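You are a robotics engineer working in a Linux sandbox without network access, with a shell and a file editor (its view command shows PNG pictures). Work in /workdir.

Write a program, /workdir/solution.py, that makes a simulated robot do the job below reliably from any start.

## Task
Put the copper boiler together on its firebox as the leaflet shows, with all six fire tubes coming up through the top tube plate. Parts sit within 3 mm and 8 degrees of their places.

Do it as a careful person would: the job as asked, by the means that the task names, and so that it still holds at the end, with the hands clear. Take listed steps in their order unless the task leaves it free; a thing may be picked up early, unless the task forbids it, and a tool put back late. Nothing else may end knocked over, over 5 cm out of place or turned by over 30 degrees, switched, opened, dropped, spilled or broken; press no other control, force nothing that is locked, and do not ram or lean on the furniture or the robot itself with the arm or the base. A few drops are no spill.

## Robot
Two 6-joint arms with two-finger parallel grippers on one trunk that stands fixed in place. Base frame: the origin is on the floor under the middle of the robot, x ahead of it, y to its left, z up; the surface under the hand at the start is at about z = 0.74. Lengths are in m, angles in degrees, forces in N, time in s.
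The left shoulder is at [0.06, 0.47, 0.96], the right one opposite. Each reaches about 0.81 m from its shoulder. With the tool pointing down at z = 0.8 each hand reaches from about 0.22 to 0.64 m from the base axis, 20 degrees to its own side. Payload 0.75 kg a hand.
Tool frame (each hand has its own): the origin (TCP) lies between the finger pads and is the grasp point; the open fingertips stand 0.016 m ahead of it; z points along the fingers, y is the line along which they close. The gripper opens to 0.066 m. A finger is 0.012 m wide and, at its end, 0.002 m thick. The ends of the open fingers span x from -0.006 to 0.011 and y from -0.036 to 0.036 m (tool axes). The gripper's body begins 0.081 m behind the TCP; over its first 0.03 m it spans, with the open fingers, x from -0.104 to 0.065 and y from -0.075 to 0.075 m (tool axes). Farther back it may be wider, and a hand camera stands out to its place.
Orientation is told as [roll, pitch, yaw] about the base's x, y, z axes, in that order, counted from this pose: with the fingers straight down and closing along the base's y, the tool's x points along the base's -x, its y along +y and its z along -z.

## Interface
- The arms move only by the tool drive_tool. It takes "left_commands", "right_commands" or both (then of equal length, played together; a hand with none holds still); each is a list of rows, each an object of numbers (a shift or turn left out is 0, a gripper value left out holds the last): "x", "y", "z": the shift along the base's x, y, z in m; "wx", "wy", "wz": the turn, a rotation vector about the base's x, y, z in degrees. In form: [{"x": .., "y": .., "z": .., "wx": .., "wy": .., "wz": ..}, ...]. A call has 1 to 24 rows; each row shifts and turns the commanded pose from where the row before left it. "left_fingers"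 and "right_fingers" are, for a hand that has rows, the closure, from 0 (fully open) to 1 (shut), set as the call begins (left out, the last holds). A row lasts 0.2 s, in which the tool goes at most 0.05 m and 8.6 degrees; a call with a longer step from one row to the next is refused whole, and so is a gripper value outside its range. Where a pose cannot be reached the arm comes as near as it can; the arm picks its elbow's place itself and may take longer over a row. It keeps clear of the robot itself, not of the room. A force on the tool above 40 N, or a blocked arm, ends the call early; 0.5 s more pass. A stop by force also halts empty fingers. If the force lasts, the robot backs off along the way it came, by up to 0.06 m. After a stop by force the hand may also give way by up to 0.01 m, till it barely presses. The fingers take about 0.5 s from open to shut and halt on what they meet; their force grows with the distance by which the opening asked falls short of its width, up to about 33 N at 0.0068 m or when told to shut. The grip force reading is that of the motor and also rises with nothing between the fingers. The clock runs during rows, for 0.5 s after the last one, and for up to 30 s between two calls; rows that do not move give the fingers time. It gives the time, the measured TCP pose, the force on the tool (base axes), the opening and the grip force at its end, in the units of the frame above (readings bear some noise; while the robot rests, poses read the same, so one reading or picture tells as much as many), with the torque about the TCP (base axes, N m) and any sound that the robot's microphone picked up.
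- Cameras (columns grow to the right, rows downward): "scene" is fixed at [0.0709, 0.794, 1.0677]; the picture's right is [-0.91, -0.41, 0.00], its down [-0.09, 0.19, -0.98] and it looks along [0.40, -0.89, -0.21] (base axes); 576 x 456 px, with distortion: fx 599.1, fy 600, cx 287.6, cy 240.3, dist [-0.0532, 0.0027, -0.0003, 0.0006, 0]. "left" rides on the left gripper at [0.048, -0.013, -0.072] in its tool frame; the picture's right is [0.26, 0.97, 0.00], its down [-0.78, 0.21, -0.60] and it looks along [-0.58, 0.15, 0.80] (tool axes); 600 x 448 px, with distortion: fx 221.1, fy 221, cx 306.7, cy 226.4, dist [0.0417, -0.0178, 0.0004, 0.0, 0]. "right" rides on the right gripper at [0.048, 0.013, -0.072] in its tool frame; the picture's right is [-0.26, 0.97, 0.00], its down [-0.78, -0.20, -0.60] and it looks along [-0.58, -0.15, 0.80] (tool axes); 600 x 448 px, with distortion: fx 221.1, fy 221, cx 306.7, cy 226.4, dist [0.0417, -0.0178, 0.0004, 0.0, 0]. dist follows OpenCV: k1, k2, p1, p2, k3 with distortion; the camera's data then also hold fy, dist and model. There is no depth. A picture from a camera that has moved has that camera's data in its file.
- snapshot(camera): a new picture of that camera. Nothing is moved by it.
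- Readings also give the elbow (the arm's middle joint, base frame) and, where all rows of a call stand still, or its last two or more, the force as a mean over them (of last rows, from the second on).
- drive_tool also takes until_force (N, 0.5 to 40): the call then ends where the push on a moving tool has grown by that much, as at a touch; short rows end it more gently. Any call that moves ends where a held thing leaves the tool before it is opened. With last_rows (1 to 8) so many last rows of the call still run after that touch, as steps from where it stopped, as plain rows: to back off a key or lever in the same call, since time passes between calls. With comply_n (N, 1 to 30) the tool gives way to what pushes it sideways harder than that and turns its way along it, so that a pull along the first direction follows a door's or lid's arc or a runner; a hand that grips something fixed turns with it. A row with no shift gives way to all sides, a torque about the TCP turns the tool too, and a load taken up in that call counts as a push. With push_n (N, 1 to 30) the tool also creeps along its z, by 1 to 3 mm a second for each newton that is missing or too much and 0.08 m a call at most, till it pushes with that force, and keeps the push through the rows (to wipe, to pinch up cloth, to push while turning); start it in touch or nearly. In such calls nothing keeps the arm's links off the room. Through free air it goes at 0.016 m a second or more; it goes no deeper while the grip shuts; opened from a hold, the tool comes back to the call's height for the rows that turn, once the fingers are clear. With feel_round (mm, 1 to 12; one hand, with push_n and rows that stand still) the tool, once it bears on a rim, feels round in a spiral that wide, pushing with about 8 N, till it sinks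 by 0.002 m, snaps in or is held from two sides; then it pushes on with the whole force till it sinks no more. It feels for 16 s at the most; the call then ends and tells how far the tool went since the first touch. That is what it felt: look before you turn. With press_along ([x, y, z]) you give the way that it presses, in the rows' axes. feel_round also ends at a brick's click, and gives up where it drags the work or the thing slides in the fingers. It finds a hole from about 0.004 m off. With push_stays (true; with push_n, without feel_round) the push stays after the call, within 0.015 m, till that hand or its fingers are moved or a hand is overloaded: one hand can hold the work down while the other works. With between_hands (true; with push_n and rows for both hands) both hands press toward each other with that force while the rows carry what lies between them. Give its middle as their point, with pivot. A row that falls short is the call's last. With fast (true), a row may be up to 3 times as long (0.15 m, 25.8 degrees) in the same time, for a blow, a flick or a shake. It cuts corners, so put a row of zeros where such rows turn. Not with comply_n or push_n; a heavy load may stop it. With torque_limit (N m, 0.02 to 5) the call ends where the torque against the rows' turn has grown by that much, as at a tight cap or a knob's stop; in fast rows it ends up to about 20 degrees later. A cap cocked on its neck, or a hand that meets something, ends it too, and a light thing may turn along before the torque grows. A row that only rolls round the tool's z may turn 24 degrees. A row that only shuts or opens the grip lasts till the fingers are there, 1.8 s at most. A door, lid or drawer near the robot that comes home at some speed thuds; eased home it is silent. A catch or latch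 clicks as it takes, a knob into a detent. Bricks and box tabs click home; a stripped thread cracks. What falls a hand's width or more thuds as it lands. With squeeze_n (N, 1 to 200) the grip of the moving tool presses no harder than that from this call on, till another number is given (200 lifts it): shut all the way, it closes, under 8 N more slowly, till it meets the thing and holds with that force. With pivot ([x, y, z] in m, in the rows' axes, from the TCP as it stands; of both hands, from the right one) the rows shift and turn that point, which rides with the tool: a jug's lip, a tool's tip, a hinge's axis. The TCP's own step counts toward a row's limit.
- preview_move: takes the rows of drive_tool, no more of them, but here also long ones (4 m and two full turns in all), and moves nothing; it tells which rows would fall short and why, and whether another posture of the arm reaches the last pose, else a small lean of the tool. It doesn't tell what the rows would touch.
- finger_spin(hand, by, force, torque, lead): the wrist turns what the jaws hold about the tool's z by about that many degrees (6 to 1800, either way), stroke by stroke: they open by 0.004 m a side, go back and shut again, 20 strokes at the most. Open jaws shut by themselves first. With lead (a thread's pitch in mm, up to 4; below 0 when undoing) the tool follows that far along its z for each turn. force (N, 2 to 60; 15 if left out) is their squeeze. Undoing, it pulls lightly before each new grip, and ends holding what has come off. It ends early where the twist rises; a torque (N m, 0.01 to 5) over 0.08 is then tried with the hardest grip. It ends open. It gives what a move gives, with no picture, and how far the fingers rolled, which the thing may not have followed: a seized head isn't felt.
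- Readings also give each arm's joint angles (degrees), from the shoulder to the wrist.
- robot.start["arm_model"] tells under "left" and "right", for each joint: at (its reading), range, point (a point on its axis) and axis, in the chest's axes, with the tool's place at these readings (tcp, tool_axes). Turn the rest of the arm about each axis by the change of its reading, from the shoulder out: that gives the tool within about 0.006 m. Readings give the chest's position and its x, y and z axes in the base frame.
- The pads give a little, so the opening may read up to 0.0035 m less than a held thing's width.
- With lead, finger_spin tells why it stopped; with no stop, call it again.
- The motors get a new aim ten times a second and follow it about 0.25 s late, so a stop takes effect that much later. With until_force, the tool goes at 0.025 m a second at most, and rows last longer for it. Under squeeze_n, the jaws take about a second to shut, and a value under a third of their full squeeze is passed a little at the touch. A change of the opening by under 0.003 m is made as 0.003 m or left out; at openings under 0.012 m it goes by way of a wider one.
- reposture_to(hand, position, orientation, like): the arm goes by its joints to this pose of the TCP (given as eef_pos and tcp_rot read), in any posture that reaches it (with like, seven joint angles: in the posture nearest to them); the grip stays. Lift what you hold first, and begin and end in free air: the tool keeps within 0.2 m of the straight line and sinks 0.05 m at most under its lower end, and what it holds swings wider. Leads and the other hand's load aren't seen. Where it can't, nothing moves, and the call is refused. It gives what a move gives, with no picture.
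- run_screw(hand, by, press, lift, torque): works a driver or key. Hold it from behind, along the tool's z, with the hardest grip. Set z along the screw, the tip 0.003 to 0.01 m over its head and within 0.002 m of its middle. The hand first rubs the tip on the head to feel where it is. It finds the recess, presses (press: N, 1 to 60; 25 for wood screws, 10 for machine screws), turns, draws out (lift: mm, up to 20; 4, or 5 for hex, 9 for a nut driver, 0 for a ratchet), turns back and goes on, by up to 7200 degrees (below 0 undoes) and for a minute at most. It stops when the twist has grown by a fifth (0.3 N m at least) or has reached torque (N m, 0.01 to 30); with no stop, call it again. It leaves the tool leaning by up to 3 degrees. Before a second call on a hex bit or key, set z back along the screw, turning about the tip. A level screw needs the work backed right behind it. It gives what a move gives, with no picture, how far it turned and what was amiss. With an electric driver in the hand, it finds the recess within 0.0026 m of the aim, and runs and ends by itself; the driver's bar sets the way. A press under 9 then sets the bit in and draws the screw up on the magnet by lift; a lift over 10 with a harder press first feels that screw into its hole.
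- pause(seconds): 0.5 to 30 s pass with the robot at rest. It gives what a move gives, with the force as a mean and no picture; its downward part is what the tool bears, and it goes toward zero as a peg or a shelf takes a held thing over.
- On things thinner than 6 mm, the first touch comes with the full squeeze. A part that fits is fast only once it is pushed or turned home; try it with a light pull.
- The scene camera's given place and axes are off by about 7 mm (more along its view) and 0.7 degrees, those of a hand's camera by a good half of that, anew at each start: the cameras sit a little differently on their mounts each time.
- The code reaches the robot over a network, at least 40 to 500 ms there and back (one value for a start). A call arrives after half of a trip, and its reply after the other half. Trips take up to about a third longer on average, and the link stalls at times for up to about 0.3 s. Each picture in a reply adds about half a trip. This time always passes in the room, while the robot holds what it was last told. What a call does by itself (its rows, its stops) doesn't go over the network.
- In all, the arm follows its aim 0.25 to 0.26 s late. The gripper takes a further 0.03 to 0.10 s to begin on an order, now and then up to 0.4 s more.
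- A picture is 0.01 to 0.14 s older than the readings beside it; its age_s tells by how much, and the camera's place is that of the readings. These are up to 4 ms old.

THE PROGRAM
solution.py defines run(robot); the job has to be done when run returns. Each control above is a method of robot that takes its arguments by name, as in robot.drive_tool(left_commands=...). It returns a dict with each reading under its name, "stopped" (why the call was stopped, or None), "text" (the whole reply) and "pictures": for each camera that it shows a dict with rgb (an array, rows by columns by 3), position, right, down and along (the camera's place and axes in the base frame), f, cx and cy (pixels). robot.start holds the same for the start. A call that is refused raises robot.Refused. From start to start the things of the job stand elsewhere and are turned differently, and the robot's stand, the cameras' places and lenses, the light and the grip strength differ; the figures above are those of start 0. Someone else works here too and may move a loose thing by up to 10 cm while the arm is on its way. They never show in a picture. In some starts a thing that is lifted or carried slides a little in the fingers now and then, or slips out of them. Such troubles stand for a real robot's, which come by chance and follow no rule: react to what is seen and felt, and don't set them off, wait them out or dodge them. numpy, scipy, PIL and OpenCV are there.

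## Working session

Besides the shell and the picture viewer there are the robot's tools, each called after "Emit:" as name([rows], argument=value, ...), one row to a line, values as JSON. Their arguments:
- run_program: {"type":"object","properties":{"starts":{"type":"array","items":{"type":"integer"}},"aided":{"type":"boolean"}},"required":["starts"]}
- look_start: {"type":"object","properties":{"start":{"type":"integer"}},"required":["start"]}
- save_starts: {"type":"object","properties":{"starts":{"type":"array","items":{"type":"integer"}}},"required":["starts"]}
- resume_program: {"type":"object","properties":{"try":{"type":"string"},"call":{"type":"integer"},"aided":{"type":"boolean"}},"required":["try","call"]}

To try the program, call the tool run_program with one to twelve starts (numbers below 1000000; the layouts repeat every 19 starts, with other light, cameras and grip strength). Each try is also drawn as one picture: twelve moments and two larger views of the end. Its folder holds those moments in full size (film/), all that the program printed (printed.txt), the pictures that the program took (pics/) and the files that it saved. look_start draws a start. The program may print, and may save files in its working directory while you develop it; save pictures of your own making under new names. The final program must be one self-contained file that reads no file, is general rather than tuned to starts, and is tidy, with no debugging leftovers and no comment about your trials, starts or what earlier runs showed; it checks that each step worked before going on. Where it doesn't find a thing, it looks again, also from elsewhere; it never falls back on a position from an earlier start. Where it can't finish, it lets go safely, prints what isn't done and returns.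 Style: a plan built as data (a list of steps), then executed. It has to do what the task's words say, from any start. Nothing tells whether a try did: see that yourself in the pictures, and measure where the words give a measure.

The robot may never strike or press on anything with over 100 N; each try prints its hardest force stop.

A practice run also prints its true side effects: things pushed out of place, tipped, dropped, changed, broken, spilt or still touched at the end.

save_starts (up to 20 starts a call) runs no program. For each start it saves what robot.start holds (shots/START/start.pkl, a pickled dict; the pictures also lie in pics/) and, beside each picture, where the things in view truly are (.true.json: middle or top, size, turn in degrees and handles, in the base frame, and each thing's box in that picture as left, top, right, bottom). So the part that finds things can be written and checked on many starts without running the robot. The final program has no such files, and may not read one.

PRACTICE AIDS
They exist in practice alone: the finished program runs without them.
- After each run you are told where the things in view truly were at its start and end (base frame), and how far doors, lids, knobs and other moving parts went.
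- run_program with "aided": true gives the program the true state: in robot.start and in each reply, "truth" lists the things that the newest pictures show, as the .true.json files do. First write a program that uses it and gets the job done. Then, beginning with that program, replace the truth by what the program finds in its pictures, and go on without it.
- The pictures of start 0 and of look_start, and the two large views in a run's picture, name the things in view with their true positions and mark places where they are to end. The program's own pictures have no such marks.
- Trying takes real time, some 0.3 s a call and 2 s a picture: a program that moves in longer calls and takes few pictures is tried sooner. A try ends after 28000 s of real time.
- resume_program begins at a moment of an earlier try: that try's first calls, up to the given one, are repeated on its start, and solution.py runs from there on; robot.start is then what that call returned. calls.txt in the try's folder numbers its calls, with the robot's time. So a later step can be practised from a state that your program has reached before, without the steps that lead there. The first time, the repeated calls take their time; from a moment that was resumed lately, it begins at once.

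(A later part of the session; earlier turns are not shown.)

```bash
cd /workdir/dev; ls; wc -l src/*; cat mk.sh; cat src/1_geometry.py src/2_shapes.py
```

```text
a1.py
a2.py
a3.py
a4.py
built.py
c1.py
c2.py
c3.py
cal.py
e1.py
e2.py
e3.py
explib.py
f1.py
f2.py
f3.py
fits0.pkl
fits1.pkl
g0.py
g1.py
harness.py
lib.py
mk.sh
mount6.pkl
sh.py
src
t1.py
t2.py
t3.py
t4.py
t5.py
t6.py
t7.py
t8.py
vis0.py
x1.py
x2.py
   89 src/1_geometry.py
  196 src/2_shapes.py
  168 src/3_world.py
  177 src/4_vision.py
  199 src/5_rig.py
  197 src/6_moves.py
  223 src/8_job.py
 1249 total
#!/bin/bash
# mk.sh            -> final build ; mk.sh dev [extra.py] -> with harness
cd /workdir/dev
if [ "$1" = dev ]; then cat src/*.py harness.py $2 > ../solution.py; else cat src/*.py > ../solution.py; fi
python3 -m py_compile ../solution.py
"""Puts the copper boiler together on its firebox.

One hand carries a part while the other hand's camera watches. Every picture is matched against
the outlines of the known shapes, and a Kalman filter turns the matches into the true poses of the
hands, the cameras and the parts. Lengths are in mm and angles in radians, except at the robot's
interface.
"""
import functools
import itertools
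from collections import namedtuple

import cv2
import numpy as np
from numpy.linalg import inv, norm, solve
from scipy.spatial import ConvexHull
from scipy.spatial.transform import Rotation

DEG = np.pi / 180
X, Y, Z = np.eye(3)
HANDS = ("left", "right")
OTHER = {"left": "right", "right": "left"}
SIDE = {"left": 1, "right": -1}


# ---------------------------------------------------------------- poses

def pose(shift=(0, 0, 0), turn=(0, 0, 0)):
    """The 4x4 pose with this origin, turned by this rotation vector."""
    T = np.eye(4)
    T[:3, :3] = cv2.Rodrigues(np.array(turn, float))[0]
    T[:3, 3] = shift
    return T


def turned(axis, angle):
    return pose(turn=axis * angle)


def twisted(twist):
    return pose(twist[:3], twist[3:])


def turn_of(T):
    return Rotation.from_matrix(T[:3, :3]).as_rotvec()


def between(A, B):
    """The shift and the turn, in base axes, that take pose A to pose B."""
    return B[:3, 3] - A[:3, 3], turn_of(B[:3, :3] @ A[:3, :3].T)


def blend(A, B, share):
    shift, turn = between(A, B)
    return pose(A[:3, 3] + share * shift, share * turn) @ pose(-A[:3, 3]) @ A


def carry(T, points):
    return np.asarray(points) @ T[:3, :3].T + T[:3, 3]


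def adjoint(T):
    """Takes a twist from T's own frame to the frame that T is given in."""
    R = T[:3, :3]
    return np.block([[R, np.cross(T[:3, 3], R.T).T], [0 * R, R]])


def unit(v):
    return v / (norm(v, axis=-1, keepdims=True) + 1e-12)


def angle_between(a, b):
    return np.arccos(np.clip(unit(a) @ unit(b), -1, 1))


def radial(angle):
    return np.stack([np.cos(angle), np.sin(angle), 0 * angle], -1)


def spread(shift, degrees):
    """Standard deviations of a twist, from those of its shift and its turn."""
    return np.r_[np.broadcast_to(shift, 3), np.broadcast_to(degrees, 3) * DEG]


def cov_root(cov):
    values, vectors = np.linalg.eigh(cov)
    return vectors * np.sqrt(np.maximum(values, 0))


DOWN = turned(Y, np.pi)     # the tool with its fingers straight down


# ---------------------------------------------------------------- shapes

# By what the logarithm of (r, g, b) falls from a thing of this colour to its surroundings.
CONTRAST = {"copper": (3.3, -3.3, 0), "brass": (0, 2, -2), "wood": (5, 0, -5), "blue": (-5, 0, 5),
            "black": (-.83, -.83, -.83), "hole": (-.74, -.74, -.74), "plain": (0, 0, 0),
            "robot": (0, 0, 0)}
COLOURS = list(CONTRAST)
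CONTRASTS = np.array(list(CONTRAST.values()))
EDGE_STEP = 3.0


def line_samples(a, b, step=EDGE_STEP):
    """Points along a straight edge, and its direction at each."""
    count = max(1, int(norm(b - a) / step + .37))
    points = a + (np.arange(count)[:, None] + .5) / count * (b - a)
    return points, np.tile(unit(b - a), (count, 1))


def ring_samples(radius, z):
    angles = np.linspace(0, 2 * np.pi, 12 * (1 + int(radius / 7.3)), endpoint=False)
    return radius * radial(angles) + z * Z, radial(angles + np.pi / 2)


def stacked(rows):
    return tuple(np.concatenate(column) for column in zip(*rows))


class Turned:
    """A solid of revolution about z, given by the corners (r, z) of its section."""

    def __init__(self, colour, *corners):
        self.colour, self.traced = COLOURS.index(colour), True
        self.start = np.array(corners, float)
        self.run = np.roll(self.start, -1, 0) - self.start
        self.rings = [ring_samples(r, z) for r, z in self.start if r > 0]
        self.cloud = np.vstack([ring_samples(r + share * dr, z + share * dz)[0]
                                for (r, z), (dr, dz) in zip(self.start, self.run) if r > 0
                                for share in np.arange(0, 1, 12 / max(12, abs(dz)))])

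    def edges(self, eye):
        rows = list(self.rings)
        for (r, z), (dr, dz) in zip(self.start, self.run):
            cosine = (r + dr / dz * (eye[2] - z)) / norm(eye[:2]) if dz > 2 else 1
            for side in (1, -1) if abs(cosine) < 1 else ():
                out = radial(np.arctan2(eye[1], eye[0]) + side * np.arccos(cosine))
                rows.append(line_samples(out * r + Z * z, out * (r + dr) + Z * (z + dz)))
        return stacked(rows)

    def hit(self, eye, rays):
        (r, z), (dr, dz) = self.start.T[:, :, None], self.run.T[:, :, None]
        at_eye, slope = r * dz + dr * (eye[2] - z), dr * rays[:, 2]
        a = dz ** 2 * (1 - rays[:, 2] ** 2) - slope ** 2 + 1e-12
        b = dz ** 2 * (rays[:, :2] @ eye[:2]) - at_eye * slope
        c = dz ** 2 * (eye[:2] @ eye[:2]) - at_eye ** 2
        t = (np.sqrt(np.maximum(b * b - a * c, 0)) * np.array([[[1]], [[-1]]]) - b) / a
        out = np.hypot(eye[0] + t * rays[:, 0], eye[1] + t * rays[:, 1]) - r
        up = eye[2] + t * rays[:, 2] - z
        along, length = out * dr + up * dz, np.hypot(dr, dz)
        on = (along >= 0) & (along <= length ** 2) & (abs(out * dz - up * dr) < .002 * length)
        return np.where(on & (t > 0), t, np.inf).min((0, 1))

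    def distance(self, points):
        offset = np.c_[norm(points[:, :2], axis=1), points[:, 2]][:, None] - self.start
        share = np.clip((offset * self.run).sum(2) / (self.run ** 2).sum(1), 0, 1)
        gap = norm(offset - share[..., None] * self.run, axis=2).min(1)
        rise = offset[..., 1] / (self.run[:, 1] + 1e-9)
        crossings = (rise >= 0) & (rise < 1) & (offset[..., 0] < rise * self.run[:, 0])
        return np.where(crossings.sum(1) % 2, -gap, gap)


class Block:
    """A convex solid between two level rectangles, each given as (x0, x1, y0, y1, z)."""

    def __init__(self, colour, first, second, traced=False):
        self.colour, self.traced = COLOURS.index(colour), traced
        corners = np.array([[(x0, y0, z), (x1, y0, z), (x1, y1, z), (x0, y1, z)]
                            for x0, x1, y0, y1, z in (first, second)], float)
        self.planes = np.unique(ConvexHull(corners.reshape(-1, 3)).equations.round(5), axis=0)
        self.ends = [(corners[i, j - 1], corners[i, j]) for i in (0, 1) for j in range(4)]
        self.ends += list(zip(*corners))
        self.cloud = np.vstack([*corners] + [line_samples(a, b, max(7, norm(b - a) / 12))[0]
                                             for a, b in self.ends])

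    def edges(self, eye):
        return stacked(line_samples(a + 1.5 * unit(b - a), b - 1.5 * unit(b - a), 5)
                       for a, b in self.ends)

    def hit(self, eye, rays):
        slope = rays @ self.planes[:, :3].T + 1e-12
        t = -(self.planes[:, :3] @ eye + self.planes[:, 3]) / slope
        enter = np.where(slope < 0, t, -np.inf).max(1)
        leave = np.where(slope > 0, t, np.inf).min(1)
        return np.where((enter > 0) & (enter < leave), enter, np.inf)

    def distance(self, points):
        return (points @ self.planes[:, :3].T + self.planes[:, 3]).max(1)


def box(colour, x, y, z, traced=False):
    return Block(colour, (*x, *y, z[0]), (*x, *y, z[1]), traced)


class Shape:
    """Some solids, and marks: edges within one colour, as (points, directions, outward, colours)."""

    def __init__(self, *solids, marks=None):
        self.solids, self.marks = solids, marks
        self.cloud = np.vstack([solid.cloud for solid in solids])
        self.middle = (self.cloud.min(0) + self.cloud.max(0)) / 2
        self.radius = norm(self.cloud - self.middle, axis=1).max()

    def distance(self, points):
        return np.min([solid.distance(points) for solid in self.solids], 0)


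def hole_marks(radius, z):
    points, directions = ring_samples(radius, z)
    colours = np.full(len(points), COLOURS.index("hole"))
    return stacked((points + centre, directions, points - z * Z, colours) for centre in HOLES)


def finger_marks(opening):
    """The edges that the two fingers show to their own hand's camera."""
    rows = []
    for side in (1, -1):
        for a, b, out in (((7, 0, 13.2), (2, 0, 13.2), (0, -1, 1)),
                          ((-1.6, .3, 9.9), (-23.3, 6.3, -50), (-1, -1, 0)),
                          ((9.6, 3.6, 10.9), (17.6, 19.6, -27.9), (1, 1, 0))):
            a, b = ((np.array(end) + Y * opening / 2) * (1, side, 1) for end in (a, b))
            points, directions = line_samples(a, b, min(2.5, norm(b - a) / 5))
            rows.append((points, directions, 0 * points + np.multiply(out, (1, side, 1)),
                         np.full(len(points), COLOURS.index("black"))))
    return stacked(rows)


@functools.lru_cache(maxsize=None)
def gripper_shape(hand, opening):
    """A hand in its tool frame: two fingers, the rail, the camera, its mount and the wrist."""
    sections = ((-1.5, 10, 0, 3.5, 14.5), (-18, 18.7, 3, 22, -30), (-27, 30, 5, 27, -60),
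                (-27, 33, 3, 27, -81))
    fingers = [Block("robot", *((x0, x1, *sorted((side * (y0 + opening / 2),
                                                  side * (y1 + opening / 2))), z)
                                for x0, x1, y0, y1, z in pair))
               for side in (1, -1) for pair in zip(sections, sections[1:])]
    lens = -13 * SIDE[hand]
    return Shape(*fingers, box("robot", (-35, 35), (-75, 75), (-111, -81)),
                 box("robot", (35, 68), (lens - 22, lens + 22), (-111, -62)),
                 box("robot", (-104, -35), (-45, 45), (-125, -81)),
                 box("robot", (-40, 40), (-35, 35), (-230, -111)))


# The kit's frame lies on the board, under the middle of the firebox.
TABLE = -9
BOSS_TOP = 70
HOLES = 18.5 * radial(np.arange(30, 360, 60) * DEG)
RACK_SLOTS = [(x, y, 4) for y in (-135, 135) for x in (-64, -30, 4)]
SURROUNDINGS = Shape(box("wood", (-400, 600), (-900, 900), (-60, TABLE)),
                     box("plain", (-195, 95), (-320, 320), (TABLE, 0)),
                     Block("plain", (113, 310, -300, 300, TABLE), (238, 310, -300, 300, 258)))
STATION = Shape(box("blue", (-54.8, 54.8), (-59.6, 59.6), (0, 13.8), True),
                Turned("black", (0, 13.8), (35.6, 13.8), (33.8, 44), (0, 44)),
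                Turned("copper", (0, 44), (27, 44), (27, 69.5), (0, 69.5)),
                box("robot", (-43, -28), (-16, 16), (12, 40)),
                box("wood", (-80, 20), (-148, -122), (0, 20), True),
                box("wood", (-80, 20), (122, 148), (0, 20), True),
                marks=hole_marks(4.72, 69.5))

# grip: the height on the part where the pads take it; width: how thick it is there;
# period: the turn that maps it onto itself, 0 if any does; reversible: either end may be down.
Kind = namedtuple("Kind", "label shape grip width period reversible weight")
TUBE = Kind("fire tube", Shape(Turned("copper", (0, .3), (4.35, .3), (4.35, 84.5), (0, 84.5))),
            79, 9, 0, True, .15)
SHELL = Kind("shell", Shape(Turned("copper", (27.6, .3), (29.8, .3), (29.8, 89.7), (27.6, 89.7))),
             70, 60, 0, True, 2)
PLATE = Kind("top tube plate",
             Shape(Turned("copper", (0, 0), (26.8, 0), (26.8, 6), (29.8, 6), (29.8, 9.8), (7.8, 9.8),
                          (7.8, 25.5), (0, 25.5)), marks=hole_marks(6, 9.8)),
             22.5, 16, 60 * DEG, False, .7)
HOOD = Kind("smoke hood",
            Shape(Turned("black", (0, 0), (30, 0), (30, 12.1), (14.5, 25.3), (7.8, 28), (7.8, 39.3),
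                         (0, 39.3))),
            37, 16, 0, False, .5)
FUNNEL = Kind("funnel", Shape(Turned("black", (0, 0), (10, 0), (10, 55.6), (0, 55.6)),
                              Turned("brass", (0, 55.6), (10, 55.6), (12.7, 60.3), (9.8, 65), (0, 65))),
              42, 20, 0, False, .3)

# seat: where the part's foot ends, in the kit's frame; rim: the height of its foot where it starts
# to fit; over: the height from which it comes straight down; let_go: the height where it is freed.
Step = namedtuple("Step", "kind seat rim over let_go")
PLAN = [*(Step(TUBE, HOLES[hole] + 54 * Z, 70, 100, 62) for hole in (0, 5, 4, 1, 2, 3)),
        Step(SHELL, 44 * Z, 70, 155, 45),
        Step(PLATE, 128 * Z, 139, 165, 128),
        Step(HOOD, 138 * Z, 150, 178, 138),
        Step(FUNNEL, 166 * Z, 178, 200, 166)]
```

```bash
cd /workdir/dev; cat src/3_world.py src/4_vision.py
```

```text
# ---------------------------------------------------------------- the arms' geometry

SHOULDER = {hand: np.array([60, 470 * SIDE[hand], 960]) for hand in HANDS}
LINKS = ((0, 0, 0), (0, 0, 0), (59.55, 0, 300), (0, 0, 300), (0, 0, 0), (0, 0, 0))
WRIST_TO_TCP = 200
LOWEST = np.array([-165, -95, 22, -140, 14, -168]) * DEG     # the joint ranges that are used
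HIGHEST = np.array([165, 66, 160, 140, 120, 168]) * DEG


def forward(hand, q):
    """The tool's pose at these joint angles, and each joint's twist in the base frame."""
    T, axes, points = pose(SHOULDER[hand]), [], []
    for link, axis, angle in zip(LINKS, (-SIDE[hand] * Z, Y, Y) + (-SIDE[hand] * Z, Y, -SIDE[hand] * Z), q):
        T = T @ pose(link, axis * angle)
        axes.append(T[:3, :3] @ axis)
        points.append(T[:3, 3])
    return T @ pose(WRIST_TO_TCP * Z), np.c_[np.cross(points, axes), axes].T


def backward(hand, T):
    """The joint angles, with the elbow up, that give the tool this pose, or None."""
    x, y, z = T[:3, 3] - WRIST_TO_TCP * T[:3, 2] - SHOULDER[hand]
    upper, fore, crank = norm(LINKS[2]), LINKS[3][2], np.arctan2(LINKS[2][0], LINKS[2][2])
    cosine = (x * x + y * y + z * z - upper ** 2 - fore ** 2) / (2 * upper * fore)
    if abs(cosine) > 1:
        return None
    waist, bend = np.arctan2(y, x), np.arccos(cosine)
    lean = np.arctan2(np.hypot(x, y), z) - np.arctan2(fore * np.sin(bend), upper + fore * cosine)
    R = (turned(Z, waist) @ turned(Y, lean + bend))[:3, :3].T @ T[:3, :3]
    sign = -SIDE[hand]
    return np.array([sign * waist, lean - crank, bend + crank, sign * np.arctan2(R[1, 2], R[0, 2]),
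                     np.arccos(np.clip(R[2, 2], -1, 1)), sign * np.arctan2(R[2, 1], -R[2, 0])])


def strain(q):
    """How awkward a posture is: 0 for an easy one, infinite outside the ranges."""
    if q is None or (q < LOWEST).any() or (q > HIGHEST).any():
        return np.inf
    return (max(0, 50 - q[2] / DEG) / 15) ** 2 + (max(0, 35 - q[4] / DEG) / 12) ** 2 + .3 * q[3] ** 2


def levers(hand, q):
    """For the elbow, the wrist and the tool: their lever (m) about each joint under gravity."""
    T, twists = forward(hand, q)
    elbow = carry(pose(SHOULDER[hand], -SIDE[hand] * Z * q[0]) @ turned(Y, q[1]), LINKS[2])
    points = np.array([elbow, T[:3, 3] - WRIST_TO_TCP * T[:3, 2], T[:3, 3]])
    return -(twists[2] + points[:, 1:2] * twists[3] - points[:, :1] * twists[4]) / 1000


def flaw_effects(hand, q):
    """How far each flaw of an arm turns each joint: offsets, sag of its own, sag under a load."""
    lever, one = levers(hand, q), np.eye(6)
    sags = [one[joint] * lever[point, joint] for point, joint in SAGS]
    return np.vstack([one, sags, (one * lever[2])[1:5]]).T


SAGS = ((0, 1), (1, 1), (2, 1), (1, 2), (2, 2), (2, 3), (2, 4))     # (point, joint)
LOAD = slice(13, 17)
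FLAW_SPREAD = np.r_[[2] * 6, [2] * 7, [0] * 4] * DEG
WANDER = spread(.5, .15)    # what the flaws leave unexplained of the tool's pose
WANDER_RANGE = 150          # the travel over which that changes
PICTURE_NOISE = spread((.0005, .0005, .005), .1)    # of a match; the shift is a share of the range


# ---------------------------------------------------------------- what is where

class World:
    """A tree of frames under the base and the two arms, with one covariance for all their errors."""

    def __init__(self):
        self.cov = np.zeros((0, 0))
        self.slot, self.parent, self.local = {}, {}, {}
        self.joints, self.flaws = {}, {}

    def _reserve(self, name, sigma):
        if name not in self.slot:
            self.slot[name] = slice(len(self.cov), len(self.cov) + len(sigma))
            self.cov = np.pad(self.cov, (0, len(sigma)))
        self._forget(self.slot[name], sigma)

    def _forget(self, slot, sigma):
        self.cov[slot] = self.cov[:, slot] = 0
        self.cov[slot, slot] = np.diag(sigma ** 2)

    def add_arm(self, hand, q, mount):
        self._reserve(hand, FLAW_SPREAD)
        self.joints[hand], self.flaws[hand] = q, np.zeros(len(FLAW_SPREAD))
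        self.put(hand + " tool", hand, pose(), WANDER)
        self.put(hand + " camera", hand + " tool", mount, spread(4, .45))

    def put(self, name, parent, local, sigma):
        """Sets a frame anew, at this pose in its parent."""
        self._reserve(name, sigma)
        self.parent[name], self.local[name] = parent, local

    def frame(self, name):
        """A frame's pose, and its twist in the base frame for each error."""
        J = np.zeros((6, len(self.cov)))
        if name is None:
            return pose(), J
        if name in HANDS:
            effects = flaw_effects(name, self.joints[name])
            T, twists = forward(name, self.joints[name] + effects @ self.flaws[name])
            J[:, self.slot[name]] = twists @ effects
            return T, J
        T, J = self.frame(self.parent[name])
        T = T @ self.local[name]
        J[:, self.slot[name]] = adjoint(T)
        return T, J

    def pose(self, name):
        return self.frame(name)[0]

    def relative(self, name, base):
        """One frame's pose in another, and its twist there, in its own axes, for each error."""
        (A, J), (B, K) = self.frame(name), self.frame(base)
        return inv(B) @ A, adjoint(inv(A)) @ (J - K)

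    def tool_at(self, hand, q):
        """Where the tool truly is when the joints read q."""
        return forward(hand, q + flaw_effects(hand, q) @ self.flaws[hand])[0] @ self.local[hand + " tool"]

    def joints_for(self, hand, T):
        """What the joints must read for the tool to be at T, or None."""
        true = backward(hand, T @ inv(self.local[hand + " tool"]))
        if true is None:
            return None
        return true - flaw_effects(hand, true - self.flaws[hand][:6]) @ self.flaws[hand]

    def arm_moved(self, hand, q):
        shift, turn = between(forward(hand, self.joints[hand])[0], forward(hand, q)[0])
        kept = np.exp(-(norm(shift) + 150 * norm(turn)) / WANDER_RANGE)
        tool = hand + " tool"
        slot = self.slot[tool]
        self.joints[hand], self.local[tool] = q, blend(pose(), self.local[tool], kept)
        self.cov[slot] *= kept
        self.cov[:, slot] *= kept
        self.cov[slot, slot] += np.diag((1 - kept ** 2) * WANDER ** 2)

    def load_changed(self, hand, degrees_per_m):
        self.flaws[hand][LOAD] = 0
        start = self.slot[hand].start
        self._forget(slice(start + LOAD.start, start + LOAD.stop), np.full(4, degrees_per_m * DEG))

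    def attach(self, name, parent):
        """From now on the frame moves with this parent."""
        self.local[name], rows = self.relative(name, parent)
        self.parent[name] = parent
        change = np.eye(len(self.cov))
        change[self.slot[name]] = rows
        self.cov = change @ self.cov @ change.T

    def loosen(self, name, cov):
        self.cov[self.slot[name], self.slot[name]] += cov

    def correct(self, H, information, pull):
        """Takes in a measurement of the twist H x, given in information form."""
        gain = self.cov @ H.T @ inv(np.eye(len(H)) + information @ H @ self.cov @ H.T)
        error = gain @ pull
        self.cov -= gain @ information @ H @ self.cov
        self.cov = (self.cov + self.cov.T) / 2
        for name, slot in self.slot.items():
            if name in HANDS:
                self.flaws[name] += error[slot]
            else:
                self.local[name] = self.local[name] @ twisted(error[slot])


# ---------------------------------------------------------------- matching outlines to pictures

Edges = namedtuple("Edges", "points directions outward colours")
Match = namedtuple("Match", "twist information pull quality count")
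EDGE_NOISE = .35    # px, of one point on an edge
EDGE_SWELL = .25    # px, by which blur makes a whole thing look fatter or thinner


class View:
    """A picture with its lens. Points are in the camera's frame: right, down, along."""

    def __init__(self, picture):
        self.focal = np.array([picture["f"], picture["fy"]])
        self.centre = np.array([picture["cx"], picture["cy"]])
        self.lens = picture["dist"]
        self.rgb = cv2.GaussianBlur(picture["rgb"].astype(np.float32), (0, 0), .6)
        self.log = np.log(self.rgb + 8)
        self.size = np.array(self.rgb.shape[1::-1])

    def project(self, points):
        flat = points[..., :2] / np.maximum(points[..., 2:], 1e-3)
        r2 = np.minimum((flat ** 2).sum(-1, keepdims=True), 3.6)
        skew = np.array([self.lens[3], self.lens[2]])
        stretch = 1 + self.lens[0] * r2 + self.lens[1] * r2 ** 2 + 2 * (flat @ skew)[..., None]
        return (flat * stretch + skew * r2) * self.focal + self.centre

    def shows(self, points):
        pixels = self.project(points)
        return (points[..., 2] > 15) & (pixels > 4).all(-1) & (pixels < self.size - 5).all(-1)

    @staticmethod
    def sample(image, pixels):
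        return cv2.remap(image, pixels.astype(np.float32), None, cv2.INTER_LINEAR,
                         borderMode=cv2.BORDER_REPLICATE)

    def trace(self, T, edges):
        """The pixels of edges at pose T, their outward normals, and the outward motion per twist."""
        points = carry(T, edges.points)
        pixels = self.project(points)
        flow = np.stack([self.project(points + .01 * axis) - pixels for axis in T[:3, :3].T], -1) * 100
        normals = unit(np.einsum("nij,nj->ni", flow, edges.directions)[:, ::-1] * (-1, 1))
        motion = np.einsum("ni,nij->nj", normals, flow)
        sign = np.sign((motion * edges.outward).sum(1))[:, None]
        return pixels, sign * normals, sign * np.c_[motion, np.cross(edges.points, motion)]

    def contrast(self, pixels, step, colours):
        """From 0 to 1, how much each pixel looks like the edge of a thing of its colour."""
        fall = self.sample(self.log, pixels - step) - self.sample(self.log, pixels + step)
        return np.clip((fall * CONTRASTS[colours]).sum(-1), 0, 1)

    def nearest_edges(self, pixels, normals, colours, reach):
        """How far along each normal the likeliest edge lies, and how clear it is."""
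        offsets = np.arange(-reach - 3, reach + 3.01, .5)
        line = pixels[:, None] + offsets[:, None] * normals[:, None]
        across = normals[:, None, ::-1] * (-1, 1)
        rgb = np.mean([self.sample(self.rgb, line + k * across) for k in (-1, 0, 1)], 0)
        log, offsets = np.log(rgb + 8), offsets[6:-6]
        slope = norm(rgb[:, 7:-5] - rgb[:, 5:-7], axis=2)
        clear = np.clip(((log[:, 2:-10] - log[:, 10:-2]) * CONTRASTS[colours][:, None]).sum(2), 0, 1)
        clear[:, [0, -1]] = 0
        clear[:, 1:-1] *= (slope[:, 1:-1] >= slope[:, :-2]) & (slope[:, 1:-1] > slope[:, 2:])
        merit = clear * np.sqrt(slope) * np.exp(-.5 * (offsets / (.6 * reach)) ** 2)
        rows, best = np.arange(len(pixels)), np.clip(merit.argmax(1), 1, len(offsets) - 2)
        a, b, c = (slope[rows, best + k] for k in (-1, 0, 1))
        peak = .25 * np.clip((a - c) / np.minimum(a - 2 * b + c, -1e-6), -1, 1)
        return offsets[best] + peak, clear[rows, best]


def cast(bodies, points):
    """The range and the colour of what the camera sees toward each point among (shape, pose)s."""
    rays = unit(points)
    reach, colour = np.full(len(rays), np.inf), np.full(len(rays), -1)
    for shape, T in bodies:
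        middle = carry(T, shape.middle)
        near = np.flatnonzero(middle @ middle - (rays @ middle) ** 2 < shape.radius ** 2)
        for solid in shape.solids if len(near) else ():
            t = solid.hit(-T[:3, 3] @ T[:3, :3], rays[near] @ T[:3, :3])
            first = t < reach[near]
            reach[near[first]], colour[near[first]] = t[first], solid.colour
    return reach, colour


def outline(view, shape, T, others):
    """The edges of a shape at pose T that the camera sees against something of another colour."""
    bodies, eye = others + [(shape, T)], -T[:3, 3] @ T[:3, :3]

    def keep(edges, chosen):
        return Edges(*(column[chosen] for column in edges))

    def beside(edges, pixels):
        """How far behind the edges, and in what colour, the scene lies so many pixels outside."""
        ranges = norm(edges.points - eye, axis=1)
        offset = edges.outward * ranges[:, None] * pixels / view.focal[0]
        reach, colour = cast(bodies, carry(T, edges.points + offset))
        return reach - ranges, colour

    rows = []
    for solid in shape.solids:
        if solid.traced:
            points, directions = solid.edges(eye)
            across = unit(np.cross(points - eye, directions))
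            rows += [(points, directions, side * across, np.full(len(points), solid.colour))
                     for side in (1, -1)]
    edges = Edges(*stacked(rows))
    edges = keep(edges, view.shows(carry(T, edges.points)))
    for pixels in (.2, 2):
        behind, colour = beside(edges, -pixels)
        edges = keep(edges, (colour == edges.colours) & (abs(behind) < 6 + 6 * pixels))
        behind, colour = beside(edges, pixels)
        edges = keep(edges, (colour != edges.colours) & (colour != COLOURS.index("robot"))
                     & (behind > -4 - 3 * pixels))
    if shape.marks:
        marks = Edges(*shape.marks)
        marks = keep(marks._replace(outward=unit(marks.outward)), view.shows(carry(T, marks.points)))
        for pixels in (-2, 2):
            marks = keep(marks, abs(beside(marks, pixels)[0]) < 4)
        edges = Edges(*stacked([edges, marks]))
    return edges


def rough_guesses(view, T, edges, root):
    """The few twists, in units of their spread, that put the outline on the most contrast."""
    _, normals, motion = view.trace(T, edges)
    doubt = np.sqrt(np.mean(((motion @ root) ** 2).sum(1)))
    if doubt < 1.5:
        return np.zeros((1, 6))
    some = np.linspace(0, len(normals) - 1, min(len(normals), 150)).astype(int)
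    random, guesses = np.random.default_rng(0), np.zeros((1, 6))
    for scatter, children, kept in ((1.3, int(min(4000, 150 * doubt)), 40), (.35, 25, 12), (.12, 25, 3)):
        brood = guesses.repeat(children, 0)
        guesses = np.vstack([guesses, brood + scatter * random.normal(size=brood.shape)])
        twists = guesses @ root.T
        turns = Rotation.from_rotvec(twists[:, 3:]).as_matrix()
        points = edges.points[some] @ turns.transpose(0, 2, 1) + twists[:, None, :3]
        step = normals[some] * np.clip(.25 * scatter * doubt, 2, 4)
        score = view.contrast(view.project(carry(T, points)), step, edges.colours[some]).mean(1)
        guesses = guesses[np.argsort(.004 * (guesses ** 2).sum(1) - score)[:kept]]
    return guesses


def settle(view, T, edges, root, guess, reaches):
    """Pulls an outline onto the picture's edges. Gives the new guess and the match."""
    state = np.r_[guess, 0]
    for reach in reaches:
        pixels, normals, _ = view.trace(T @ twisted(root @ state[:6]), edges)
        offsets, clear = view.nearest_edges(pixels, normals, edges.colours, reach)
        found = pixels + offsets[:, None] * normals
        for _ in range(3):
            pixels, _, motion = view.trace(T @ twisted(root @ state[:6]), edges)
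            miss = ((found - pixels) * normals).sum(1) - EDGE_SWELL * state[6]
            weight = clear / (1 + (miss / (.25 * reach)) ** 2) ** 2 / EDGE_NOISE ** 2
            A = np.c_[motion @ root, np.full(len(miss), EDGE_SWELL)]
            step = solve(A.T * weight @ A + np.eye(7), A.T @ (weight * miss) - state)
            before, state = state, state + step
    A = np.c_[motion, np.full(len(miss), EDGE_SWELL)]
    information = A.T * weight @ A + np.diag([0] * 6 + [1])
    pull = A.T @ (weight * (miss + A @ np.r_[root @ before[:6], before[6]]))
    swell = information[:6, 6] / information[6, 6]
    return state[:6], Match(root @ state[:6], information[:6, :6] - np.outer(swell, information[6, :6]),
                            pull[:6] - swell * pull[6], np.mean((clear > .3) & (abs(miss) < 1)),
                            len(miss))


def match(view, T, cov, edges_at):
    """Matches a body expected at pose T, with this covariance of its twist. None if it is hidden."""
    root, edges = cov_root(cov), edges_at(T)
    if len(edges.points) < 12:
        return None
    tries = [settle(view, T, edges, root, guess, (5, 3, 2))
             for guess in rough_guesses(view, T, edges, root)]
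    guess, best = max(tries, key=lambda tried: tried[1].quality - .004 * tried[0] @ tried[0])
    edges = edges_at(T @ twisted(best.twist))
    if len(edges.points) < 12:
        return None
    return settle(view, T, edges, root, guess, (3, 2, 2))[1]
```

```bash
cd /workdir/dev; cat src/5_rig.py src/6_moves.py
```

```text
# ---------------------------------------------------------------- moving and looking

class Trouble(Exception):
    """Something did not go as meant."""


PAD = np.array([3.5, 0, 6])     # the middle of the pads in the tool frame
FULL_OPENING = 66
GIVE = np.array([0, .6, .4, 1.5, 1, 0])     # degrees per N m
STICKY = np.array([1, 1, 1, 0, 0, 0], bool)     # the joints that have play


def orientation(angles):
    """The tool's turn for a roll, pitch and yaw as the robot tells them."""
    return pose(turn=Rotation.from_euler("xyz", angles, degrees=True).as_rotvec()) @ DOWN


def read_pose(reply, hand):
    return pose(np.multiply(reply[hand + "_eef_pos"], 1000)) @ orientation(reply[hand + "_tcp_rot"])


def read_joints(reply, hand):
    """The joint angles, made finer with the pose that is read beside them."""
    q = np.delete(reply[hand + "_joint angles"], 2) * DEG
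    T, twists = forward(hand, q)
    weight = 1 / spread(.1, .04)
    rows = np.vstack([adjoint(pose(-T[:3, 3])) @ twists * weight[:, None], np.eye(6) / (.035 * DEG)])
    miss = np.concatenate(between(T, read_pose(reply, hand)))
    return q + np.linalg.lstsq(rows, np.r_[miss * weight, np.zeros(6)], rcond=None)[0]


def read_mount(reply, picture, hand):
    T = pose(np.multiply(picture["position"], 1000))
    T[:3, :3] = Rotation.from_matrix(np.array([picture[k] for k in ("right", "down", "along")]).T).as_matrix()
    return inv(read_pose(reply, hand)) @ T


def usual_lag(hand, q, weight):
    """How far the command is ahead of each joint when that turns backward and forward."""
    elbow, wrist, tool = levers(hand, q)
    sag = np.array([0, .24 - .67 * elbow[1] - .46 * wrist[1] - 2.42 * tool[1],
                    -.52 + 1.5 * (tool[2] - wrist[2]), -3.6 * tool[3], -3.1 * tool[4], 0])
    play = np.array([.14, .63 + 1.17 * wrist[1], .36, .03, .05, .05])
    return (sag - weight * GIVE * tool + np.outer((-1, 1), play)) * DEG


class Rig:
    """The robot's arms and cameras. It leads the joints through their play and keeps the world true."""

    def __init__(self, robot):
        self.robot, self.world = robot, World()
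        self.shapes = {}    # of the things whose places are known
        self.held = dict.fromkeys(HANDS)
        self.weight = dict.fromkeys(HANDS, 0)
        self.lag = {hand: np.zeros((2, 6)) for hand in HANDS}
        self.command, self.opening, self.views, self.reply = {}, {}, {}, robot.start

    def wake(self, postures):
        """Takes the arms to these poses and measures how the cameras sit on them."""
        for hand in HANDS:
            self.jump(hand, postures[hand])
        self.reply = self.robot.pause(seconds=1)
        pictures = {hand: self.picture(hand) for hand in HANDS}
        for hand in HANDS:
            self.world.add_arm(hand, read_joints(self.reply, hand),
                               read_mount(self.reply, pictures[hand], hand))
        self.take_in(self.reply)

    def jump(self, hand, T):
        """Goes to a pose by the robot's own means, after which its command is known exactly."""
        angles = Rotation.from_matrix((T @ DOWN)[:3, :3]).as_euler("xyz", degrees=True)
        self.reply = self.robot.reposture_to(
            hand=hand, position=(T[:3, 3] / 1000).tolist(), orientation=angles.tolist(),
            like=np.insert(backward(hand, T) / DEG, 2, 0).tolist())
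        self.command[hand] = T

    def take_in(self, reply):
        self.reply = reply
        for hand in HANDS:
            self.world.arm_moved(hand, read_joints(reply, hand))
            self.opening[hand] = 1000 * reply[hand + "_opening"]

    def send(self, hand, poses, **options):
        """Commands these tool poses, one a row where the step allows it."""
        rows = []
        for T in poses:
            shift, turn = between(self.command[hand], T)
            count = 1 + int(max(norm(shift) / 48, norm(turn) / (8.3 * DEG)))
            values = (np.r_[shift / 1000, turn / DEG] / count).tolist()
            rows += [dict(zip(("x", "y", "z", "wx", "wy", "wz"), values))] * count
            self.command[hand] = T
        for first in range(0, len(rows), 24):
            self.take_in(self.robot.drive_tool(**{hand + "_commands": rows[first:first + 24]}, **options))
            if self.reply["stopped"]:
                self.command[hand] = self.command_for(hand, self.world.joints[hand], 0)
                raise Trouble(f"the {hand} arm was stopped: {self.reply['stopped']}")

    def command_for(self, hand, q, way):
        """The commanded pose that brings the joints to q as they turn these ways, or leaves them there."""
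        back, ahead = usual_lag(hand, q, self.weight[hand]) + self.lag[hand]
        return forward(hand, q + (ahead + back) / 2 + way * (ahead - back) / 2)[0]

    def drive(self, hand, path, free=True):
        """Leads the joints along a path, then eases the command so that they stay.

        In free air, what the joints miss their aim by corrects their lag.
        """
        path = np.vstack([self.world.joints[hand], path])
        ways = np.sign(np.diff(path, axis=0)) * (abs(np.diff(path, axis=0)) > .004 * DEG)
        poses = [self.command_for(hand, q, way) for q, way in zip(path[1:], ways)]
        self.send(hand, poses + poses[-1:] * 3 + [self.command_for(hand, path[-1], 0)])
        if free:
            miss = np.clip(path[-1] - self.world.joints[hand], -DEG, DEG)
            share = np.where(STICKY, abs(ways[-1]) * (.3 + .15 * np.outer((-1, 1), ways[-1])), .2)
            self.lag[hand] += share * miss

    def line(self, hand, start, goal, step):
        """The joint path of a straight move of the tool, or None."""
        shift, turn = between(start, goal)
        count = 1 + int((norm(shift) + 200 * norm(turn)) / step)
        path = [self.world.joints_for(hand, blend(start, goal, (i + 1) / count)) for i in range(count)]
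        slack = 6 * DEG
        if any(q is None or (q < LOWEST - slack).any() or (q > HIGHEST + slack / 2).any() for q in path):
            return None
        return path

    def glide(self, hand, goal, step=8, free=True):
        path = self.line(hand, self.tool(hand), goal, step)
        if path is None:
            raise Trouble(f"the {hand} arm can't reach its aim")
        self.drive(hand, path, free)

    def grip(self, hand, opening):
        self.send(hand, [self.command[hand]] * 3,
                  **{hand + "_fingers": float(np.clip(1 - opening / FULL_OPENING, 0, 1))})

    def tool(self, hand):
        return self.world.pose(hand + " tool")

    def picture(self, hand):
        return self.robot.snapshot(camera=hand)["pictures"][hand]

    def view(self, hand):
        self.views[hand] = View(self.picture(hand))
        return self.views[hand]

    def bodies(self, without=()):
        """The known things and the hands, as (shape, pose)."""
        bodies = [(shape, self.world.pose(name)) for name, shape in self.shapes.items()
                  if name not in without]
        if "station" in self.shapes:
            bodies.append((SURROUNDINGS, self.world.pose("station")))
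        return bodies + [(gripper_shape(hand, round(self.opening[hand])), self.tool(hand))
                         for hand in HANDS if hand not in without]

    def take_match(self, name, hand, found):
        T, H = self.world.relative(name, hand + " camera")
        middle = carry(T, self.shapes[name].middle if name in self.shapes else PAD)
        sight = pose(middle, unit(np.cross(Z, middle)) * angle_between(Z, middle))
        noise = adjoint(inv(T) @ sight) * PICTURE_NOISE * np.repeat((norm(middle), 1), 3)
        soften = inv(np.eye(6) + found.information @ noise @ noise.T)
        self.world.correct(H, soften @ found.information, soften @ found.pull)

    def see_fingers(self, hand, view):
        """Measures how the camera sits over the fingers."""
        marks = Edges(*finger_marks(self.opening[hand]))
        T, H = self.world.relative(hand + " tool", hand + " camera")
        found = match(view, T, H @ self.world.cov @ H.T,
                      lambda at: Edges(*(column[view.shows(carry(at, marks.points))] for column in marks)))
        if found and found.quality > .7:
            self.take_match(hand + " tool", hand, found)
        return bool(found and found.quality > .7)

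    def compare(self, name, hand, view, doubt=0):
        """Matches a known thing to a picture, allowing it this much more covariance."""
        T, H = self.world.relative(name, hand + " camera")
        to_camera = inv(self.world.pose(hand + " camera"))
        others = [(shape, to_camera @ at) for shape, at in self.bodies(without=[name])]
        return match(view, T, H @ self.world.cov @ H.T + doubt,
                     lambda at: outline(view, self.shapes[name], at, others))

    def see(self, name, hand, view, jolt=None):
        """Updates the world from one thing in a picture: True if it is there, None if it is hidden.

        A jolt is the covariance of a sudden shift that the thing may have had.
        """
        found = self.compare(name, hand, view)
        if found is None:
            return None
        if jolt is not None and found.quality < .92:
            shifted = self.compare(name, hand, view, jolt)
            if shifted and shifted.quality > max(found.quality + .08, .6) and shifted.count > .6 * found.count:
                self.world.loosen(name, jolt)
                found = shifted
        if found.quality > .55:
            self.take_match(name, hand, found)
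        return found.quality > .55


# ---------------------------------------------------------------- choosing poses and ways

Grasp = namedtuple("Grasp", "hand name tool in_hand place")
TRAVEL_GAP = 14
BACK_OFF = 32


def gap_between(a, A, b, B):
    T = inv(B) @ A
    apart = norm(carry(T, a.middle) - b.middle) - a.radius - b.radius
    if apart > 40:
        return apart
    return min(b.distance(carry(T, a.cloud)).min(), a.distance(carry(inv(T), b.cloud)).min())


def gap(moving, T, bodies):
    """The least distance from the (shape, pose in the tool)s, with the tool at T, to the bodies."""
    return min(gap_between(shape, T @ at, *body) for shape, at in moving for body in bodies)


def facing(azimuth, tilt):
    """The tool's turn with the fingers tilted from straight down toward this azimuth."""
    return turned(Z, azimuth) @ turned(Y, -tilt) @ DOWN


def heading(hand, point):
    x, y, _ = point - SHOULDER[hand]
    return np.arctan2(y, x)


def aside(hand, T):
    """By how much the hand's back, seen from above, points past the arm's own heading."""
    return angle_between((T[:3, 2] - T[:3, 0]) * (1, 1, 0), radial(heading(hand, T[:3, 3])))


def raised(T, height):
    return pose(height * Z) @ T


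def backed(T, distance):
    return T @ pose(-distance * Z)


def hand_at(hand, opening):
    return [(gripper_shape(hand, round(opening)), pose())]


def wide_opening(kind):
    return min(kind.width + 18, FULL_OPENING)


def free_opening(kind):
    return min(kind.width + (6 if kind is TUBE else 8), FULL_OPENING)


PARKED = {hand: pose((300, 230 * SIDE[hand] - 30, 1010)) @ facing(-SIDE[hand] * 45 * DEG, 20 * DEG)
          for hand in HANDS}


class Planner:
    """Picks grasps, viewpoints and ways that the arms reach and that keep clear of things."""

    def __init__(self, rig):
        self.rig, self.world = rig, rig.world

    def strain(self, hand, *poses):
        return max(strain(backward(hand, T)) for T in poses)

    def lift(self, hand, T, height):
        """Joint poses from T straight up to this height, or as far as the arm reaches."""
        path = [self.world.joints_for(hand, T)]
        for rise in np.arange(12, height - T[2, 3] + 12, 12):
            q = self.world.joints_for(hand, raised(T, rise))
            if strain(q) == np.inf:
                break
            path.append(q)
        return path

    def way(self, hand, start, goal):
        """Joint paths up, over and down between two tool poses, as low as the things allow, or None."""
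        rig, part = self.rig, self.rig.held[hand]
        moving = hand_at(hand, rig.opening[hand])
        moving += [(rig.shapes[part], self.world.local[part])] if part else []
        bodies = rig.bodies(without=[hand, part])
        ends = [(T[:3, 3], gap(moving, T, bodies) - 1.5) for T in (start, goal)]

        def free(q):
            T = self.world.tool_at(hand, q)
            needed = min(TRAVEL_GAP, *(room + .4 * norm((T[:3, 3] - end)[:2]) for end, room in ends))
            return gap(moving, T, bodies) > needed

        if self.world.joints_for(hand, goal) is None:
            return None
        for height in np.arange(min(start[2, 3], goal[2, 3]), 1130, 12):
            up, down = self.lift(hand, start, height), self.lift(hand, goal, height)[::-1]
            a, b = up[-1], down[0]
            count = 2 + int(norm((b - a) * (500, 500, 400, 150, 200, 100)) / 22)
            over = list(a + (b - a) * (.5 - .5 * np.cos(np.linspace(0, np.pi, count + 1)[1:, None])))
            if all(map(free, over[2::4] + over + up[1:] + down[1:])):
                return [path for path in (up[1:], over, down[1:]) if path]
        return None

    def travel(self, hand, goal):
        """Takes the tool to a pose, by way of its parking place if there is no other."""
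        start = self.rig.tool(hand)
        legs = [self.way(hand, start, goal)]
        if not legs[0]:
            legs = [self.way(hand, start, PARKED[hand]), self.way(hand, PARKED[hand], goal)]
        if not all(legs):
            raise Trouble(f"the {hand} hand has no free way")
        for path in itertools.chain(*legs):
            self.rig.drive(hand, path)

    def viewpoints(self, hand, target, distance, tilt, azimuth, avoid=()):
        """Free tool poses whose camera looks at the target, those nearest to the wish first."""
        mount, options = self.world.local[hand + " camera"], []
        ray = mount[:3, :3] @ unit(np.array([0, -.39, 1]))
        for far, lean, turn in itertools.product(distance + np.arange(0, 121, 30), np.arange(0, 61, 10) * DEG,
                                                 np.arange(-60, 61, 15) * DEG):
            T = facing(heading(hand, target) + turn, lean)
            T[:3, 3] = target - carry(T, mount[:3, 3] + far * ray)
            off = angle_between(radial(heading(hand, target) + turn), radial(azimuth))
            cost = (far - distance) / 40 + ((lean - tilt) / (15 * DEG)) ** 2 + (off / (20 * DEG)) ** 2
            options.append((cost + self.strain(hand, T, raised(T, 20)), T))
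        bodies = self.rig.bodies(without=HANDS) + list(avoid)
        for cost, T in sorted(options, key=lambda option: option[0]):
            if cost < np.inf and gap(hand_at(hand, FULL_OPENING), T, bodies) > 30:
                yield cost, T

    def doubt_after(self, watcher, T, kind, part, others):
        """How unsure (mm) a held part's foot stays after a picture with the watcher's tool at T."""
        to_camera, view = inv(T @ self.world.local[watcher + " camera"]), self.rig.views[watcher]
        others = [(shape, to_camera @ at) for shape, at in others + [(gripper_shape(watcher, FULL_OPENING), T)]]
        edges = outline(view, kind.shape, to_camera @ part, others)
        rows = np.c_[view.trace(to_camera @ part, edges)[2], np.full(len(edges.points), EDGE_SWELL)]
        cov = inv(rows.T @ rows / EDGE_NOISE ** 2 + np.diag(np.r_[spread(1, 2), 1] ** -2.))
        return np.sqrt(np.trace(cov[:3, :3]) / 3)

    def placings(self, hand, step, in_hand):
        """(cost, the part's pose when let go) for the turns about its axis that the arm reaches."""
        station, options = self.world.pose("station"), []
        for turn in np.arange(0, 2 * np.pi - 1e-6, step.kind.period or 15 * DEG):
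            part = station @ pose((*step.seat[:2], step.let_go), turn * Z)
            T = part @ inv(in_hand)
            cost = self.strain(hand, T)
            if cost < np.inf:
                cost = max(cost, self.strain(hand, raised(T, step.over + 10 - step.let_go)))
                options.append((cost + (aside(hand, T) / (35 * DEG)) ** 2, part))
        return sorted((option for option in options if option[0] < np.inf), key=lambda option: option[0])

    def best_placing(self, hand, name, step, in_hand, limit=np.inf):
        """The cheapest placing where the opened fingers keep clear, as (cost, the part's pose)."""
        best, bodies = (limit, None), self.rig.bodies(without=[*HANDS, name])
        for cost, part in self.placings(hand, step, in_hand):
            if cost < best[0]:
                room = gap(hand_at(hand, free_opening(step.kind)), part @ inv(in_hand), bodies)
                if room > .5 and cost + max(0, 4 - room) / 2 < best[0]:
                    best = (cost + max(0, 4 - room) / 2, part)
        return best

    def grips(self, name, kind):
        """(cost, the part's pose, the tool's pose in the part) for the ways to take hold of a part."""
        part, height = self.world.pose(name), 2 * kind.shape.middle[2]
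        ends = [part, part @ pose(height * Z, np.pi * X)] if kind.reversible else [part]
        for end, lean, flip, turn in itertools.product(
                ends, np.arange(20, 91, 10) * DEG, (0, np.pi), np.arange(0, 360, 15) * DEG):
            T = facing(turn, lean) @ turned(Z, flip)
            T[:3, 3] = kind.grip * Z - carry(T, PAD)
            if end[2, 2] > -.5 and (end @ T)[2, 2] < -.15:
                yield ((lean - 30 * DEG) / (25 * DEG)) ** 2 + flip, end, T

    def best_grasp(self, names, step, hands=HANDS):
        """The best way to take one of these parts such that the same hold can put it in place."""
        middle = self.world.pose("station")[1, 3]
        options = [(cost + self.strain(hand, end @ T) + (aside(hand, end @ T) / (70 * DEG)) ** 2
                    + 2 * (SIDE[hand] * (end[1, 3] - middle) < 0), hand, name, end, T)
                   for name in names for cost, end, T in self.grips(name, step.kind) for hand in hands]
        best, placings = (np.inf, None), {}
        for cost, hand, name, end, T in sorted(options, key=lambda option: option[0]):
            if cost >= best[0]:
                break
            key = (hand, *(T[2] if not step.kind.period else T[:3, :3].ravel()).round(3))
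            if key not in placings:
                placings[key] = self.best_placing(hand, name, step, inv(T))
            tool, (more, place) = end @ T, placings[key]
            cost += more + max(0, self.strain(hand, backed(tool, BACK_OFF), raised(tool, 60)) - 3)
            if cost < best[0]:
                moving, bodies = hand_at(hand, wide_opening(step.kind)), self.rig.bodies(without=[*HANDS, name])
                room = min(gap(moving, backed(tool, back), bodies) for back in (0, BACK_OFF / 2, BACK_OFF))
                own = gap(moving, tool, [(step.kind.shape, end)])
                if room > 1 and own > 0 and cost + max(0, 8 - room) / 2 < best[0]:
                    best = (cost + max(0, 8 - room) / 2, Grasp(hand, name, inv(self.world.pose(name)) @ tool, inv(T), place))
        if best[1] is None:
            raise Trouble(f"no hand can take the {step.kind.label}")
        return best[1]
```

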